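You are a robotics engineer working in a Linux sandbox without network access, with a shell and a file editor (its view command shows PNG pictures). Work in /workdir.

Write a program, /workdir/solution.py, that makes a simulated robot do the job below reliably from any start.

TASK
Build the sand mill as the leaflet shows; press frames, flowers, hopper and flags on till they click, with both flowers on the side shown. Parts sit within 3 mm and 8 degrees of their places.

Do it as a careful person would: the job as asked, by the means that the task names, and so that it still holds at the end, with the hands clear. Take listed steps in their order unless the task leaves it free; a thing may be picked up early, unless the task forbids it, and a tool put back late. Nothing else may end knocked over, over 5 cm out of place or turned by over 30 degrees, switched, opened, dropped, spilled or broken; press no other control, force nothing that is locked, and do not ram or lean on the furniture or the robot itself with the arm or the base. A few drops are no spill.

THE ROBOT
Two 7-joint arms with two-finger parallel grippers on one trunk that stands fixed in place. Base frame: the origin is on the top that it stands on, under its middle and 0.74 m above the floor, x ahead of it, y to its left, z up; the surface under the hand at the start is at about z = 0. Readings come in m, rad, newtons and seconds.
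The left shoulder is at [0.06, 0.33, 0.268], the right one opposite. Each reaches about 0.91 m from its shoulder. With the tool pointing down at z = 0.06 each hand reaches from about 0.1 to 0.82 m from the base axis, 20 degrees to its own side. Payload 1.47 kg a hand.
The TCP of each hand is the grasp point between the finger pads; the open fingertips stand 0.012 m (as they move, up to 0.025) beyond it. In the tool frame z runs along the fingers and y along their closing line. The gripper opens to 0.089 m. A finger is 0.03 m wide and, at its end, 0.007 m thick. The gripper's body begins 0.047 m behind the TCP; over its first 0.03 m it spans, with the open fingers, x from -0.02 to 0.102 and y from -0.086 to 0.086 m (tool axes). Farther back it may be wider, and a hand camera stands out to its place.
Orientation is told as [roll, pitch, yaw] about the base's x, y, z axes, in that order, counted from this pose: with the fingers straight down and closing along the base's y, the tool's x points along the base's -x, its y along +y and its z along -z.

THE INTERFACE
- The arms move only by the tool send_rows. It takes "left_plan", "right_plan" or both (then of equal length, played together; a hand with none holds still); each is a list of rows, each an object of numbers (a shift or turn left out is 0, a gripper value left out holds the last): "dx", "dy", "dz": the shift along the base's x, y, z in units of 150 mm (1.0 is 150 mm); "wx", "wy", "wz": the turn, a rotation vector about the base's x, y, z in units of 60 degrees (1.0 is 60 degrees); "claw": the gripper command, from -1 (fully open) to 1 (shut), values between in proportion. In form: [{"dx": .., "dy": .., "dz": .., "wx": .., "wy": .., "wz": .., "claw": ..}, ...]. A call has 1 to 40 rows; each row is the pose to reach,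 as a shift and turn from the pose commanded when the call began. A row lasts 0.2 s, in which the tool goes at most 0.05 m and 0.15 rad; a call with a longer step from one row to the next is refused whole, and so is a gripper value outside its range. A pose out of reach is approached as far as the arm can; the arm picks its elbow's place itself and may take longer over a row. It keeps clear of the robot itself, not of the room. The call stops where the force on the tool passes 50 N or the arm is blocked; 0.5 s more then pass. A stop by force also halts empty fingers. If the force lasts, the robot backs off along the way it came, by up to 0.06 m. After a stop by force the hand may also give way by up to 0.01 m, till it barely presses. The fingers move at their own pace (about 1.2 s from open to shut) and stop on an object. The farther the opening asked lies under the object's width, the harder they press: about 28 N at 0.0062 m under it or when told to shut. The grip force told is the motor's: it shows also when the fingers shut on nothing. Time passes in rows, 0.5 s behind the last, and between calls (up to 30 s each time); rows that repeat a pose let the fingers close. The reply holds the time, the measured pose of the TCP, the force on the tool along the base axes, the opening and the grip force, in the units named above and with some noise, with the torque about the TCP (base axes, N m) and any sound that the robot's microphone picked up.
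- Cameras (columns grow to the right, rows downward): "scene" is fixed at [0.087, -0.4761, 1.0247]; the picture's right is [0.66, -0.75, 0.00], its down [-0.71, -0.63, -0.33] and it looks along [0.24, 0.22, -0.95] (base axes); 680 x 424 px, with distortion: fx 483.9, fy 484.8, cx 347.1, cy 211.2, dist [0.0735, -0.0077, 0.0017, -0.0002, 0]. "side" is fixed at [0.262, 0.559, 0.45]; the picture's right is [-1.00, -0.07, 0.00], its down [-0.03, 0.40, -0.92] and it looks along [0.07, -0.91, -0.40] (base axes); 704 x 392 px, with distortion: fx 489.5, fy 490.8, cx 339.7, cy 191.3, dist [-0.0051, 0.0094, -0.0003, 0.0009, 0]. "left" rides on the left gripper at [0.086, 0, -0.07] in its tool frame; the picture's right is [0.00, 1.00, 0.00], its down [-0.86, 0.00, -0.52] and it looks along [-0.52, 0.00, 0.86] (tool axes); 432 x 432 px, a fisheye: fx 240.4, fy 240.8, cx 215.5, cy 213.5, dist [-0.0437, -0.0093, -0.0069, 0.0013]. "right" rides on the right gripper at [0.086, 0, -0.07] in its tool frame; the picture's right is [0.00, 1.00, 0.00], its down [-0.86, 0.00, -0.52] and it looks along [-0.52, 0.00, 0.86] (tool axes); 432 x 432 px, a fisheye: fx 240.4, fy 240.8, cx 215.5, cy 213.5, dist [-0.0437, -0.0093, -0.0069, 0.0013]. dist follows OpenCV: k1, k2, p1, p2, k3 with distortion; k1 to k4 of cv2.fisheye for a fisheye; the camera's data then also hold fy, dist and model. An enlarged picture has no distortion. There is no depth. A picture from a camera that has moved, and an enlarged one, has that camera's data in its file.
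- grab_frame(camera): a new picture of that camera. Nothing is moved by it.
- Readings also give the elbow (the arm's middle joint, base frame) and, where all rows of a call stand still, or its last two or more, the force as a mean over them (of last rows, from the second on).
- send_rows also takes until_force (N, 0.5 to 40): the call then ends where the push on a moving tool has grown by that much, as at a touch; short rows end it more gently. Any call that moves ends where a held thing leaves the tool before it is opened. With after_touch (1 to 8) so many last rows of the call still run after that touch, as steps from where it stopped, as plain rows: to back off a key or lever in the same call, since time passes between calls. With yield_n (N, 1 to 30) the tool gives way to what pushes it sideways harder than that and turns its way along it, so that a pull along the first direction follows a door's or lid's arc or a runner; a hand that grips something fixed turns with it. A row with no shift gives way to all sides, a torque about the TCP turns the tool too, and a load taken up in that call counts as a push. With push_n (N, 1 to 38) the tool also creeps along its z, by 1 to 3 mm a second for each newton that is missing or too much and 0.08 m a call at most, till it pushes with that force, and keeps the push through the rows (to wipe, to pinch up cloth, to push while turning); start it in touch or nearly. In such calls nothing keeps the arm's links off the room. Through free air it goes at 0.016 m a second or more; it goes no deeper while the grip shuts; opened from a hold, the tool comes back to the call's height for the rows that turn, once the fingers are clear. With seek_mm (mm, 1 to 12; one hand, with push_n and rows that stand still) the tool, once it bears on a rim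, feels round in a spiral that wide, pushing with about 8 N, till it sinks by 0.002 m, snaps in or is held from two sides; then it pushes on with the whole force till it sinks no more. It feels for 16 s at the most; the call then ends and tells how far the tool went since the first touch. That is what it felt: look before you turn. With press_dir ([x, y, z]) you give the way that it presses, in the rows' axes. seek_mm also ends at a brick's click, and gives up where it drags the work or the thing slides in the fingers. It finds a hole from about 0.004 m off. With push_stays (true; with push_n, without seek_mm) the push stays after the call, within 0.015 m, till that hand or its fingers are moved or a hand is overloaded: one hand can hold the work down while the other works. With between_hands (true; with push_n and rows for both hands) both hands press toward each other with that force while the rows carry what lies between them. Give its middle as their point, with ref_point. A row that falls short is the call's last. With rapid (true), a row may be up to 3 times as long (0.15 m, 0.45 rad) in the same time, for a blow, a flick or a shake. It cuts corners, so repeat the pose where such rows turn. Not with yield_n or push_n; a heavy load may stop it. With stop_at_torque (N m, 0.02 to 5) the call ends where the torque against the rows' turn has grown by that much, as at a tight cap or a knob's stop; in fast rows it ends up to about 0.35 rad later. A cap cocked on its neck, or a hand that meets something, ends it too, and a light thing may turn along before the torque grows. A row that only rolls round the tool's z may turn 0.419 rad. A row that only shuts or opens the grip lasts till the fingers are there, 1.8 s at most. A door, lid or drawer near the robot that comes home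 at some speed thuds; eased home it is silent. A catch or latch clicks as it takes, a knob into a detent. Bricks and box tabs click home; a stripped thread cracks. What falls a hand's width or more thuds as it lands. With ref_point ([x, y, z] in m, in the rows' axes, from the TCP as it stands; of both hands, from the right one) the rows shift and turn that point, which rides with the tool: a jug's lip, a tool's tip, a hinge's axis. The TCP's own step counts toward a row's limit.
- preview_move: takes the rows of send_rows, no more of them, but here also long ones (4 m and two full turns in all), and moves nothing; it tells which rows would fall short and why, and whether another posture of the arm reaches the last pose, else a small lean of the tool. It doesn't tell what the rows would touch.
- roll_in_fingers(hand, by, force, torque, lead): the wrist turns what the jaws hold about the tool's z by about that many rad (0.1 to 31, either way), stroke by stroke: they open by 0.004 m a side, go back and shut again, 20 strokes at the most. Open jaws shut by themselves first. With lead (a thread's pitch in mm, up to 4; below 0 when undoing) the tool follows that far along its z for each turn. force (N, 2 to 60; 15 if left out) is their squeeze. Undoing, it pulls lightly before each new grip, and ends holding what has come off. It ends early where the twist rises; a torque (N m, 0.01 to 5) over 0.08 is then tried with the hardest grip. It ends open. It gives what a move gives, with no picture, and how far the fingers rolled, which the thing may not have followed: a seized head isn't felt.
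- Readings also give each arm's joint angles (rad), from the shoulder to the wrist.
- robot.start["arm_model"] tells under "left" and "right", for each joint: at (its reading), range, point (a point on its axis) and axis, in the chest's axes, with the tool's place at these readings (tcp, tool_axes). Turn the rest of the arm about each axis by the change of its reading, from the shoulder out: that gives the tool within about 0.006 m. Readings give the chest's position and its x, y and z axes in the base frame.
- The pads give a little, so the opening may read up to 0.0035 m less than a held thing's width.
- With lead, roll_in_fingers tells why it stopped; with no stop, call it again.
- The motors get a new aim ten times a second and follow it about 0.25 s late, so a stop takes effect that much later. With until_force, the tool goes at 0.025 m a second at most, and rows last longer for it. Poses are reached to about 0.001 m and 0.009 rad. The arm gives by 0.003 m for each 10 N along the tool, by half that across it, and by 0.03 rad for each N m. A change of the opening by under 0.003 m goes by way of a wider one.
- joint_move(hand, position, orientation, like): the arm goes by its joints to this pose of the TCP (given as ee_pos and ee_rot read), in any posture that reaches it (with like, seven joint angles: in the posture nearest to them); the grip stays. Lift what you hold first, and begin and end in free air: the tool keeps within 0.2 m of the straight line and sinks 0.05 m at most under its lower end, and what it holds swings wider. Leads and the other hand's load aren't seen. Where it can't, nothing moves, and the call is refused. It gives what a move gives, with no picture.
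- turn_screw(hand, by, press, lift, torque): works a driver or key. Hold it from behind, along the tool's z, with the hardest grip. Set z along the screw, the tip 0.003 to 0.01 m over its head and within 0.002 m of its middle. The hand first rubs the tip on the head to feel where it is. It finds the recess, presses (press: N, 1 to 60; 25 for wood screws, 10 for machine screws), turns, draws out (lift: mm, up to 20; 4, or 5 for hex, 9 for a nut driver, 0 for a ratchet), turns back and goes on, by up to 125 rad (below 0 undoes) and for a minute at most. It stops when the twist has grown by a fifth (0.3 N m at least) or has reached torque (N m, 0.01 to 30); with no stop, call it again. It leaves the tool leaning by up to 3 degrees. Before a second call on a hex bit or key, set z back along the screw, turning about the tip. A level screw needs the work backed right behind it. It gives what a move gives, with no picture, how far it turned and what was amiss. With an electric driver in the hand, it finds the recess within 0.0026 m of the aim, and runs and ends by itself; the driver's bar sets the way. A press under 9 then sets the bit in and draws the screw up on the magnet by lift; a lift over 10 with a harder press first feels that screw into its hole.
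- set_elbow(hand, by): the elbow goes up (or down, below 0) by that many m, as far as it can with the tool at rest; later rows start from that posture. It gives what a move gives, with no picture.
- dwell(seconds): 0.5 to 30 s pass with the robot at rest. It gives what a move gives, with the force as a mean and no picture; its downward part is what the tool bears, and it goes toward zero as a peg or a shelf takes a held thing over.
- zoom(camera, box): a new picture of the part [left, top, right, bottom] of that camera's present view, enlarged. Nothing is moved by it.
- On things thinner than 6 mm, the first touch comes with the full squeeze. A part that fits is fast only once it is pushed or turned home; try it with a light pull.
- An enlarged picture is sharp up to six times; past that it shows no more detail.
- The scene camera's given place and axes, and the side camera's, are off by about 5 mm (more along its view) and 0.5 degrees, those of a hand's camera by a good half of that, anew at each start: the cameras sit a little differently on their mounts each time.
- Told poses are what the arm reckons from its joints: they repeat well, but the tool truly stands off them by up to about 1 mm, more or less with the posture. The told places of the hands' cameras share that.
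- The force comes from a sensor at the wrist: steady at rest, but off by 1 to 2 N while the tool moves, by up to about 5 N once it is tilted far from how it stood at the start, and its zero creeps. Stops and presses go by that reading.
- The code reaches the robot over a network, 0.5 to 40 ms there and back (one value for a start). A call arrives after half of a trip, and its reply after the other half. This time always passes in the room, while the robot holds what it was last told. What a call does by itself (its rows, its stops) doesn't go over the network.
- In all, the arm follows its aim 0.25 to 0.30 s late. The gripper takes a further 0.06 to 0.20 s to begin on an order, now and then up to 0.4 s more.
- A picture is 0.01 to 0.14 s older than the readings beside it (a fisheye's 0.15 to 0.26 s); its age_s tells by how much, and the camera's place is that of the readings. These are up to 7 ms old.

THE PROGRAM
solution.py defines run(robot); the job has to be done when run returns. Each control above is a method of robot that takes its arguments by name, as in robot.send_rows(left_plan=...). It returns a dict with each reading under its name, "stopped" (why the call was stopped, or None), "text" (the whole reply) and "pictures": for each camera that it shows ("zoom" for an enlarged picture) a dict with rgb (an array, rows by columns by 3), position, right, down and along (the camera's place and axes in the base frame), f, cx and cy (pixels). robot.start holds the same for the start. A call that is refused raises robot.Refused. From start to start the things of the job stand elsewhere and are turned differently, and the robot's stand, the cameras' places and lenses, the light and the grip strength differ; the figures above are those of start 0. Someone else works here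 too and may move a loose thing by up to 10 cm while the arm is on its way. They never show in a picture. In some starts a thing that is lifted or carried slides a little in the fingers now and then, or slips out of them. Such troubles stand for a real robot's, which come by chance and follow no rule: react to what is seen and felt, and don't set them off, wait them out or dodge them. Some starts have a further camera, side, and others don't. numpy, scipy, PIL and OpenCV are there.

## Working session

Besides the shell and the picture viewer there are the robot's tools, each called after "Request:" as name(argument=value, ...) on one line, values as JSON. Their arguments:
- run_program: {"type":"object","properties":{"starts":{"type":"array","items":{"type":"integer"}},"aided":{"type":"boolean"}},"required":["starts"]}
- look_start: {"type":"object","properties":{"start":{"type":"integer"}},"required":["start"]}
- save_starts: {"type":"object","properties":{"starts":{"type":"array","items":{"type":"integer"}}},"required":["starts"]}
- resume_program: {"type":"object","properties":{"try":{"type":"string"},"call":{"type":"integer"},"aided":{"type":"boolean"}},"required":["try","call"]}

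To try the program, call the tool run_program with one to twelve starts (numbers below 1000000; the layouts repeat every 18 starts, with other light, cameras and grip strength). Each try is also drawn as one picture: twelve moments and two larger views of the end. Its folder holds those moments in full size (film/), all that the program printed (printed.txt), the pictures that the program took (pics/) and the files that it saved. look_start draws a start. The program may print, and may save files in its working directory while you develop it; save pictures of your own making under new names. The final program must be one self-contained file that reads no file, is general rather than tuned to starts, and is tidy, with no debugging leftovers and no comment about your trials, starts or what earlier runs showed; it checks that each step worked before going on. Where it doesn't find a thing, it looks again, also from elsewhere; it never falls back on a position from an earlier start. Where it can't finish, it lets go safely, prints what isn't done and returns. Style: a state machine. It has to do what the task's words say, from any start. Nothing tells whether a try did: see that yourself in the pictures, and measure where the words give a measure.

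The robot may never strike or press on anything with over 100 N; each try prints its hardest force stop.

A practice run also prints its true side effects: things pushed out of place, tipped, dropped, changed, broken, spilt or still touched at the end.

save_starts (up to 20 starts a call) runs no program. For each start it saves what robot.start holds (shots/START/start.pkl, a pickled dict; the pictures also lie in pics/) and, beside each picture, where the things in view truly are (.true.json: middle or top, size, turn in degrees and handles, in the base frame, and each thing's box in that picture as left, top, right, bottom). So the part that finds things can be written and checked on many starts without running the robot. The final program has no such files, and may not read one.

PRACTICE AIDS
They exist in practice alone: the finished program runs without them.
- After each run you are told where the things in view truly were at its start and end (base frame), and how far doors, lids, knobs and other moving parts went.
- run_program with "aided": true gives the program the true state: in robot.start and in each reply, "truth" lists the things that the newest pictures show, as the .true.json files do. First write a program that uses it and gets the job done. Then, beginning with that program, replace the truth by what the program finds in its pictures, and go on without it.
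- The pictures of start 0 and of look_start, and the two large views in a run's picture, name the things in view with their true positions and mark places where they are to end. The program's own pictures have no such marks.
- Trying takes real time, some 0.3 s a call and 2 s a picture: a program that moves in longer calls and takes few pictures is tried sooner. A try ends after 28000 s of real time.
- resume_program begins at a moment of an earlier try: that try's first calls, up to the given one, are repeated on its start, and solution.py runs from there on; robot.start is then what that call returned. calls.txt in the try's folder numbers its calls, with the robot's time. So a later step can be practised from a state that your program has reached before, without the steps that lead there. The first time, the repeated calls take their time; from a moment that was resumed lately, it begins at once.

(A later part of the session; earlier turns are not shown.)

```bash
        """Whether the gripper touches nothing at that pose and on its way back."""
        boxes = swept_boxes(width, back)
        corners = apply(tool, box_corners(boxes))
        if corners[:, 2].min() < 0 or self.world.wall_gaps(corners).min() < 0:
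            return False
        points = self.points[((self.points > corners.min(0)) & (self.points < corners.max(0))).all(1)]
        points = apply(inv(tool), points)[:, None]
        return not ((points > boxes[..., 0]) & (points < boxes[..., 1])).all(2).any()

    def fits(self, tool, grasp, way):
        """Whether the gripper has room to come and close at that pose, and to carry the part along the way."""
        return (self.clear(tool, grasp.opening, BACK)
                and all(self.clear(moved(tool, way * share), grasp.width) for share in (0, 0.3, 0.6, 1)))

    def strain(self, hand, poses):
        path = self.spaces[hand].work(poses)
        return math.inf if path is None else hand.arm.strain(path).max()

    def lift(self):
        """The way up that takes the part above its neighbours."""
        around = np.linalg.norm((self.points - self.part.middle)[:, :2], axis=1) < self.part.kind.radius + 30 * MM
        return EZ * min(0.13, max(self.points[around, 2].max(initial=0) - self.part.skin[:, 2].min(), 0) + HOVER)

    def picks(self, grasps):
        """The errands that lift the part by a twin of one of the grasps, roughly the best first."""
        lift = self.lift()
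        twins = [(grasp.cost + 1.5 * lean(self.part.pose @ twin.tool) ** 2 + 0.05 * RANDOM.random(), twin, grasp)
                 for grasp in grasps for twin in grasp.twins(self.part)]
        for cost, twin, grasp in sorted(twins, key=lambda entry: entry[0]):
            tool = self.part.pose @ twin.tool
            if lean(tool) < 65 * DEG and self.fits(tool, twin, lift):
                for hand in self.spaces:
                    strain = self.strain(hand, [backed(tool), tool, moved(tool, lift)])
                    if strain < math.inf:
                        yield grasp, Errand(self.part, hand, twin, cost=cost + strain)

    def placing(self, hand, grasp, seat):
        """The cost and the part's pose for the best way to seat it by that grasp."""
        goal, way = self.world.seated(seat).pose, self.world.way_out(seat) * (seat.free + HOVER)
        if seat.kind.folds in (1, 2):
            goals = goal @ seat.kind.twins
        else:
            upright = heading(goal[2]) - heading(-grasp.tool[:, 2])
            goals = [goal @ turn(EZ * (upright + angle * DEG)) for angle in range(0, 360, 30)]
        best = math.inf, None
        for goal in sorted(goals, key=lambda T: lean(T @ grasp.tool)):
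            tool = goal @ grasp.tool
            cost = 3 * lean(tool)
            if cost < min(best[0], 4.5) and self.fits(tool, grasp, way):
                cost += self.strain(hand, [moved(tool, way), tool, backed(tool)])
                best = (cost, goal) if cost < best[0] else best
        return best

    def direct(self, seat):
        """The best errand that takes the part to the seat in one hand, or None."""
        placings = {(hand, grasp): self.placing(hand, grasp, seat)[0]
                    for hand in self.spaces for grasp in GRASPS[seat.kind] if grasp.seats}
        grasps = {grasp: None for (_, grasp), cost in placings.items() if cost < math.inf}
        errands = (replace(errand, seat=seat, cost=errand.cost + placings[errand.hand, grasp])
                   for grasp, errand in self.picks(grasps) if placings[errand.hand, grasp] < math.inf)
        return min(itertools.islice(errands, 16), key=lambda errand: errand.cost, default=None)

    def takings(self, hand, seat):
        """The grasps by which a hand can seat the part, the best first."""
        costs = {grasp: grasp.cost + self.placing(hand, grasp, seat)[0] for grasp in GRASPS[seat.kind] if grasp.seats}
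        grasps = [grasp for grasp in sorted(costs, key=costs.get) if costs[grasp] < math.inf]
        return [twin for grasp in grasps for twin in grasp.twins(self.part)[::1 if seat.kind.folds else 3]]

    def meeting(self, giver, given, takings):
        """A grasp for the other hand, the part's pose and both arms' postures for a handover, or None."""
        taker = giver.other
        places = lattice((0.3, 0.22, 0.38), np.arange(-0.3, 0.25, 0.08), (0.14, 0.24, 0.36)).reshape(-1, 3)
        room = self.spaces[giver].things.query(places)[0]
        places = sorted(places[room > 0.1], key=lambda place: 3 * place[2] + abs(place[1]) + abs(place[0] - 0.3))
        turns = np.array([pose(axes=R) for R in Rotation.random(600, RANDOM).as_matrix()])
        for taken in itertools.islice((grasp for grasp in takings if grippers_apart(given, grasp)), 3):
            ease = sum((turns @ grasp.tool)[:, :3, 2] @ (0.2, -0.7 * hand.arm.mirror, -0.7)
                       for hand, grasp in ((giver, given), (taker, taken)))
            for place, axes in itertools.product(places[::2], turns[np.argsort(-ease)[:4]]):
                T = moved(axes, place)
                giving, taking = T @ given.tool, T @ taken.tool
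                first = self.spaces[giver].work([giving, backed(giving, 1.5 * BACK)])
                if first is None or self.spaces[giver].spare(first).min() < 0:
                    continue
                second = self.spaces[taker].work([backed(taking, 1.5 * BACK), taking])
                if second is None or self.spaces[taker].spare(second).min() < 0:
                    continue
                if all(ball_gaps(a.arm.balls(p).reshape(-1, 4), b.balls(q)).min() > 25 * MM
                       for a, p, b, q in ((giver, first, taker, second), (taker, second, giver, first))):
                    return taken, T, first, second
        return None

    def handed_over(self, seat):
        """An errand that takes the part to the seat by way of the other hand, or None."""
        takings = {hand: self.takings(hand.other, seat) for hand in self.spaces}
        errands = (errand for _, errand in self.picks(GRASPS[seat.kind])
                   if any(grippers_apart(errand.grasp, grasp) for grasp in takings[errand.hand]))
        for errand in sorted(itertools.islice(errands, 6), key=lambda errand: errand.cost):
            if self.meeting(errand.hand, errand.grasp, takings[errand.hand]):
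                return replace(errand, seat=seat, handed_over=True)
        return None

    def spot(self, hand, grasp):
        """A free place on the table, best in reach of both hands, where the hand can put the part down; or None."""
        kind, site = self.part.kind, self.world.site
        places = lattice(np.arange(0.1, 0.5, 0.02), np.arange(self.world.low[1] + 0.11, 0.3, 0.02)).reshape(-1, 2)
        feet = np.concatenate([circle(0.1) + h.arm.shoulder[:2] for h in hand.rig.hands] + [circle(0.1)])
        filled = np.r_[self.points[:, :2], apply(site, BASE.skin * 1.3)[:, :2], feet]
        room = cKDTree(filled[spread(filled, 5 * MM)]).query(places)[0] - kind.radius
        costs = (np.linalg.norm(places - (0.28, -0.05), axis=1) + 0.4 * np.linalg.norm(places - self.part.middle[:2], axis=1)
                 - 3 * np.minimum(room, 0.04))
        laid = laid_down(kind, self.part.pose)
        laid = moved(laid, -apply(laid, kind.middle) * (1, 1, 0))
        for i in [i for i in np.argsort(costs) if room[i] > 10 * MM][:60:2]:
            options = []
            for yaw in range(0, 360, 45):
                T = shift(*places[i]) @ turn(EZ * yaw * DEG) @ laid
                tool = moved(T @ grasp.tool, 5 * MM * EZ)
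                if self.fits(tool, grasp, HOVER * EZ):
                    options.append((self.strain(hand, [moved(tool, HOVER * EZ), tool, backed(tool)]), yaw, T))
            if options and min(options)[0] < math.inf:
                return min(options)[2]
        return None

    def aside(self):
        """An errand that sets the part aside, or None."""
        errands = [errand for _, errand in itertools.islice(self.picks(GRASPS[self.part.kind]), 6)]
        errands.sort(key=lambda errand: errand.cost)
        return next((errand for errand in errands if self.spot(errand.hand, errand.grasp) is not None), None)


def lies_on(part, under):
    """Whether some of the part is straight above the other."""
    skin, below = part.skin, under.skin
    pairs = cKDTree(skin[:, :2]).sparse_distance_matrix(cKDTree(below[:, :2]), 1.5 * MM, output_type="ndarray")
    return len(pairs) > 0 and skin[pairs["i"], 2].mean() > below[pairs["j"], 2].mean()


def errand_for(world, hands, part, seat):
    """The errand that gets the part toward its seat, or without one out of the way; or None."""
    planner = Planner(world, hands, part)
    return seat and (planner.direct(seat) or planner.handed_over(seat)) or planner.aside()


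def freeing_errand(world, hands, part, seat=None, depth=2):
    """The errand for the part, or else one that clears away what hinders it; or None."""
    hindrances = [other for other in world.loose if other is not part and other.kind is FLAG and lies_on(other, part)]
    errand = None if hindrances else errand_for(world, hands, part, seat)
    if errand and errand.seat is seat or not depth:
        return errand
    if not hindrances:
        middle, reach = (world.seated(seat).middle, 0.3) if errand else (part.middle, 0.12)
        around = sorted((other for other in world.loose if other is not part and norm(other.middle - middle) < reach),
                        key=lambda other: norm(other.middle - middle))
        for group in [[other] for other in around] + [around] * (len(around) > 1):
            freed = errand_for(world.without(*group), hands, part, seat)
            if freed and (freed.seat or not errand):
                hindrances = group
                break
    clearing = (freeing_errand(world, hands, other, depth=depth - 1) for other in hindrances)
    return next(filter(None, clearing), None) or errand or errand_for(world, hands, part, seat)


def backing_poses(wheel):
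    """Poses in which shut fingertips stand against the short end of a seated wheel's axle, the best first."""
    axis = wheel[:3, 2]
    side = unit(np.cross(axis, EZ))
    level = pose(apply(wheel, -36 * MM * EZ), np.c_[np.cross(side, axis), side, axis])
    return [level @ turn(EY * -pitch * DEG) @ shift(-offset * MM, 3.5 * MM, -tip_reach(0))
            for pitch, offset in ((0, 6), (10, 10), (20, 12))]


def crowding(world):
    """The loose parts that lie where the mill is to be, or too near it to be picked up once it has grown."""
    footprint = cKDTree(apply(world.site, BASE.skin)[:, :2])
    parts = []
    for part in world.loose:
        if part.kind is not BASE:
            x, y, _ = np.abs(apply(inv(world.site), part.middle))
            by_tower = math.hypot(max(x - 0.05, 0), max(y - 0.03, 0)) < 0.07 and part.kind not in (TALL_FRAME, BIG_WHEEL)
            if by_tower or footprint.query(part.skin[:, :2])[0].min() < 5 * MM:
                parts.append(part)
    return parts


def workable(world, hands):
    """Whether the hands have room for the flowers, the tools and the flags at the world's site."""
    left, right = hands
    for seat in world.seats:
        if seat.kind in (FLOWER, RAKE, SPADE, FLAG):
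            later = [other.kind for other in world.seats[world.seats.index(seat) + 1:]]
            then = world.before(seat).but(loose=[part for part in world.loose if part.kind in later])
            planner = Planner(then, hands, world.seated(seat))
            if not any(planner.placing(hand, grasp, seat)[0] < math.inf for hand in (hands if seat.kind is FLAG else [right])
                       for grasp in GRASPS[seat.kind] if grasp.seats):
                return False
            if seat.kind is FLOWER and not any(planner.clear(backed(T, 3 * MM), 0, BACK) and planner.strain(left, [backed(T), T]) < math.inf
                                               for T in backing_poses(world.seated(seat.bearers[0]).pose)):
                return False
    return True


def choose_site(world, hands, base):
    """Where to build: where the base lies if that will do, or else close by with the flowers' side to the right."""
    sites = [shift(x, base.pose[1, 3] + y) @ turn(EZ * -90 * DEG)
             for x in np.arange(0.24, 0.41, 0.02) for y in np.arange(-0.08, 0.09, 0.02)]
    if abs(wrap(heading(base.pose[:, 0]) + 90 * DEG)) < 15 * DEG:
        sites.append(base.pose)
    fixed = world.but(loose=[]).points()
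    fixed = cKDTree(fixed[fixed[:, 2] < 0.05, :2])
    options = []
    for site in sites:
        crowd = crowding(world.but(site=site))
        room = fixed.query(apply(site, BASE.skin[::5])[:, :2])[0].min()
        if room > (0 if site is base.pose else 10 * MM) and not any(part.kind in (SHORT_FRAME, RAKE, SPADE) for part in crowd):
            cost = norm(gap(site, base.pose)[0]) + abs(site[0, 3] - 0.32) + 0.1 * (len(crowd) + (site is not base.pose))
            options.append((cost, world.but(site=site).without(base, *crowd)))
    for _, option in sorted(options, key=lambda entry: entry[0]):
        if workable(option, hands):
            return option.site
    raise Lost("there is no room to build the mill")


def next_errand(world, hands):
    """What to do next for the first open seat."""
    seat = world.open_seats[0]
    crowd = crowding(world) if len(world.mill) <= 1 else []
    if crowd:
        errands = [freeing_errand(world, hands, part) for part in crowd[:1]]
    else:
        errands = [freeing_errand(world, hands, part, seat) for part in world.loose if part.kind is seat.kind]
    if not any(errands):
        raise Lost(f"no way was found to fetch the {seat.kind.name}")
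    return min(filter(None, errands), key=lambda errand: (errand.seat is None, errand.handed_over, errand.cost))


E
cat > src/l_look.py <<'E'
# ---------------------------------------------------------------------------
# Looking
# ---------------------------------------------------------------------------

IN_FINGERS = (2, 0.5, 3, 0.7, 2.5, 2)             # how a held part may be off, in the tool's axes
IN_MILL = (1.5, 1.5, 0.3, 0.03, 0.03, 1)          # how the parts of the mill may be off together
OTHER_ARM = (1.5, 1.5, 1.5, 0.2, 0.2, 0.2)        # how one arm may be off the other
# For each hand the stations of a survey: x of the spot looked at and the azimuth of the look.
STATIONS = {"left": ((0.4, 0), (0.2, -150), (0.38, 50), (0.3, -100)), "right": ((0.2, 150), (0.4, 10), (0.18, -140), (0.33, -70))}


class Eyes:
    """Keeps the world's model true to the pictures."""

    def __init__(self, rig, world):
        self.rig, self.world = rig, world
        self.surveys = 0

    def close_views(self, points, worker=None, margin=8 * MM):
        """Enlarged views of the points from both hands. Places in them count as the working hand reckons them."""
        views = []
        for hand in self.rig.hands:
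            view = self.rig.close_view(hand, points, margin)
            if view:
                view.sigma = OTHER_ARM if hand.other is worker else view.sigma
                views.append(view)
        return views

    def stations(self):
        """Take the hands from station to station over the table, and yield the hand that has got to one."""
        world, (left, right) = self.world, self.rig.hands
        middle = (world.low[1] + 0.35) / 2
        visit(world, left, [left.looking(np.array([0.3, 0.25, 0]), azimuth, 70, 0.48) for azimuth in (-20, 20, -60)])
        for hand, ys in ((right, np.linspace(middle, world.low[1] + 0.2, 4)), (left, np.linspace(0.3, middle + 0.1, 4))):
            for y, (x, azimuth) in zip(ys, STATIONS[hand.name]):
                azimuth += 50 * self.surveys
                if visit(world, hand, [hand.looking(np.array([x, y, 0]), azimuth + aside, elevation, 0.46 / math.sin(elevation * DEG))
                                       for aside in (0, 30, -30, 60, -60) for elevation in (72, 62)]):
                    yield hand

    def green_view(self, hand, view):
        """An enlarged picture of the largest green patch in a hand's view."""
        boxes = cv2.connectedComponentsWithStats(view.mask("green").astype(np.uint8))[2][1:]
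        if not len(boxes):
            return []
        left, top, width, height, _ = boxes[boxes[:, 4].argmax()].tolist()
        box = np.clip([left - 12, top - 12, left + width + 12, top + height + 12], 0, view.size[0])
        return [self.rig.picture("zoom", hand, box=box.tolist())]

    def calibrate(self, base, wide, close):
        """Learn how the hands' cameras sit, from the base seen from all round and from each hand's own fingers."""
        bodies = [body_of(base, 5)] + [Body([(FINGERS, hand.first_pose)], (0.3, 0.2, 0.4, 0.2, 0.2, 0.2), only_in=hand.first_view)
                                       for hand in self.rig.hands]
        for views, reach in ((wide, 8 * MM), (close, 2 * MM)):
            fit(bodies, views + [hand.first_view for hand in self.rig.hands], reach=reach,
                cameras=[hand.camera for hand in self.rig.hands])
        base.pose = bodies[0].pose

    def survey(self):
        """Look the whole table over, and find the mill and the loose parts."""
        world, wide, close = self.world, [], []
        for hand in self.stations():
            wide.append(self.rig.wide_view(hand))
            close += [] if world.fixtures else self.green_view(hand, wide[-1])
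        self.surveys += 1
        if len(wide) < 4:
            raise Lost("the hands could not get round the table")
        if not world.fixtures:
            world.low, world.high = table_corners(wide)
        region = (VOLUME[..., 2] < 0.11) & (world.wall_gaps(VOLUME) > 0) & (VOLUME[..., 0] > world.low[0]) & (VOLUME[..., 1] < 0.55)
        for hand in self.rig.hands:
            region &= np.linalg.norm((VOLUME - hand.arm.shoulder)[..., :2], axis=-1) > 0.07
        for part in world.mill:
            region |= np.linalg.norm(VOLUME - part.middle, axis=-1) < 0.1
        if not world.fixtures:
            base = Finder(wide, region).find(BASE)
            if not base:
                raise Lost("the base was not found")
            self.calibrate(base, wide, close)
            world.loose = [base]
        finder = Finder(wide, region, self.close_views)
        self.take_stock(finder)
        if not world.fixtures:
            self.find_fixtures(finder)

    def take_stock(self, finder):
        """Keep what is still where it was, and search for the rest of the kit."""
        world = self.world
        if world.mill and not finder.confirms(world.mill[0], world.mill[1:]):
            base = finder.find(BASE)
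            if not base:
                raise Lost("the base was not found")
            world.site = finder.found.pop().pose
        for part in world.mill + [part for part in world.loose if finder.confirms(part, world.without(part).things)]:
            finder.note(part)
        missing = [kind.name for kind in KIT for _ in range(kind.count - sum(part.kind is kind for part in finder.found))
                   if not finder.find(kind)]
        world.loose = finder.found[len(world.mill):]
        if missing and (self.surveys < 2 or not world.fixtures):
            raise Lost("not found: " + ", ".join(missing))

    def find_fixtures(self, finder):
        """Place the leaflet, the holders of the frames and of the tools, and whatever else stands about."""
        world = self.world
        places = {kind: [part.pose[:3, 3] * (1, 1, 0) for part in world.loose if part.kind is kind] for kind in KIT}
        rack = Part(RACK, pose(np.mean(places[TALL_FRAME] + places[SHORT_FRAME], 0)))
        stand = Part(STAND, pose(np.mean(places[SPADE] + places[RAKE], 0)))
        world.fixtures = [finder.leaflet(world.loose[0]), rack, stand]
        finder.note(world.fixtures[0])
        world.clutter = finder.clutter((0.16, world.low[1] + 0.03), world.high - 0.03)
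        world.ground = 0.0

    def measure(self, bodies, views, others):
        """Fit the bodies, and make sure that the pictures do show them there."""
        for reach in (3 * MM, 7 * MM):
            trials = copy.copy(bodies)
            fit(trials, views, others, reach)
            cover = triangles_of([piece for body in bodies for piece in body.pieces] + others)
            doubtful = [body for body in bodies if body.score < 0.45 or colour_share(body.pieces, views, cover) < 0.6]
            if not doubtful:
                return
        raise Lost(f"the {doubtful[0].pieces[0][0].name} is not where it was expected")

    def locate(self, hand, part):
        """Measure a loose part's pose anew for the hand that is above it."""
        body = body_of(part)
        self.measure([body], self.close_views(part.skin, hand, 12 * MM), near(self.world.without(part).things, part.middle, 0.2))
        part.pose = body.pose

    def held(self, hand):
        return Body([(hand.load.kind, hand.pose @ hand.hold)], IN_FINGERS, hand.pose @ shift(z=15 * MM))

    def offered(self, hand):
        """The pose of the part that the other hand holds out, as this hand reckons it."""
        body = self.held(hand.other)
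        body.sigma = np.hypot(body.sigma, 1)
        self.measure([body], self.close_views(apply(body.pose, hand.other.load.kind.skin), hand, 12 * MM), [])
        return body.pose

    def bearers(self, seat, site):
        """What bears a seat as a body, and the rest of the mill."""
        filled = [other for other in self.world.seats if other.filled]
        body = Body([(other.kind, site @ other.local) for other in seat.bearers], IN_MILL, pose((site @ seat.local)[:3, 3]))
        return body, [(other.kind, site @ other.local) for other in filled if other not in seat.bearers and other is not seat]

    def sight(self, hand, seat, site):
        """Measure how a hand holds its part. Returns the site that the seat's bearers tell."""
        held, (bearers, rest) = self.held(hand), self.bearers(seat, site)
        points = np.r_[apply(held.pose, seat.kind.skin), apply(site @ seat.local, seat.kind.skin)]
        self.measure([held, bearers], self.close_views(points, hand, 30 * MM), rest)
        hand.hold = inv(hand.pose) @ held.pose
        return bearers.pose @ inv(seat.bearers[0].local)

    def inspect(self, hand, seat):
        """Measure the part that should be in a seat. Returns it, and how far and by what angle it is off."""
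        part, (bearers, rest) = self.world.seated(seat), self.bearers(seat, self.world.site)
        body = Body([part.piece], (2, 2, 2, 3, 3, 3))
        self.measure([body, bearers], self.close_views(part.skin, hand, 30 * MM), rest)
        site = bearers.pose @ inv(seat.bearers[0].local)
        if seat.bearers[0].kind is BASE:
            self.world.site = laid_down(BASE, site)
        return Part(seat.kind, body.pose), *seat.kind.miss(body.pose, site @ seat.local)

    def watch(self, hand, pieces, avoid):
        """Put a hand where it sees the pieces well, from another side than the working hand does."""
        worker = hand.other
        points = np.concatenate([apply(T, kind.skin[spread(kind.skin, kind.radius / 5)]) for kind, T in pieces])
        target = points.mean(0)
        cover = np.r_[triangles_of(pieces + near(self.world.things, target, 0.2)),
                      apply(worker.pose, box_triangles(gripper_boxes(worker.width)))]
        first_ray = unit(target - (worker.pose @ worker.mount)[:3, 3])

        def merit(tool):
            view = hand.view_from(tool)
            view.balls, ray = worker.arm.balls(worker.posture), target - view.eye
            ahead = unit(ray) @ view.pose[:3, 2] > math.cos(20 * DEG)
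            crossing = min(0.8, norm(np.cross(unit(ray), first_ray)))
            return ahead * view.shows(points, cover).mean() * crossing / max(0.35, norm(ray))

        tools = [hand.looking(target, azimuth, elevation, distance) for azimuth in (-90, -60, -120, -30, -150, -5)
                 for elevation in (20, 32, 45) for distance in (0.34, 0.26, 0.42)]
        merits = np.array([merit(tool) for tool in tools])
        present = 1.4 * merit(hand.pose)
        visit(self.world, hand, [tools[i] for i in np.argsort(-merits) if merits[i] > present], avoid)


E
python3 - <<'E'
exec(open('/workdir/x/sub.py').read())
sub('g','''    def confirms(self, part):
        return outline_match(self.evidence(part.kind, part.middle)[1], part.pose) > 0.5
''','''    def confirms(self, part, others):
        """Whether the views still show the part in its place."""
        return colour_share([part.piece], self.views, triangles_of([part.piece] + near(others, part.middle, 0.15))) > 0.6
''')
sub('g','''class Finder:''','''def colour_share(pieces, views, cover):
    """What share of the pieces' visible skin has its own colour in the views."""
    hits = [[False]]
    for (kind, T), view in itertools.product(pieces, views):
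        skin = apply(T, kind.skin[spread(kind.skin, kind.radius / 10)])
        mask = view.mask(kind.colour) | (kind.colour == "white") & view.mask("other")
        hits.append(view.read(grown(mask, 2), skin[view.shows(skin, cover)]))
    return np.concatenate(hits).mean()


class Finder:''')
sub('l','''            trials = copy.copy(bodies)
            fit(trials, views, others, reach)
''','''            fit(bodies, views, others, reach)
''')
E
```

```text
(no output)
```

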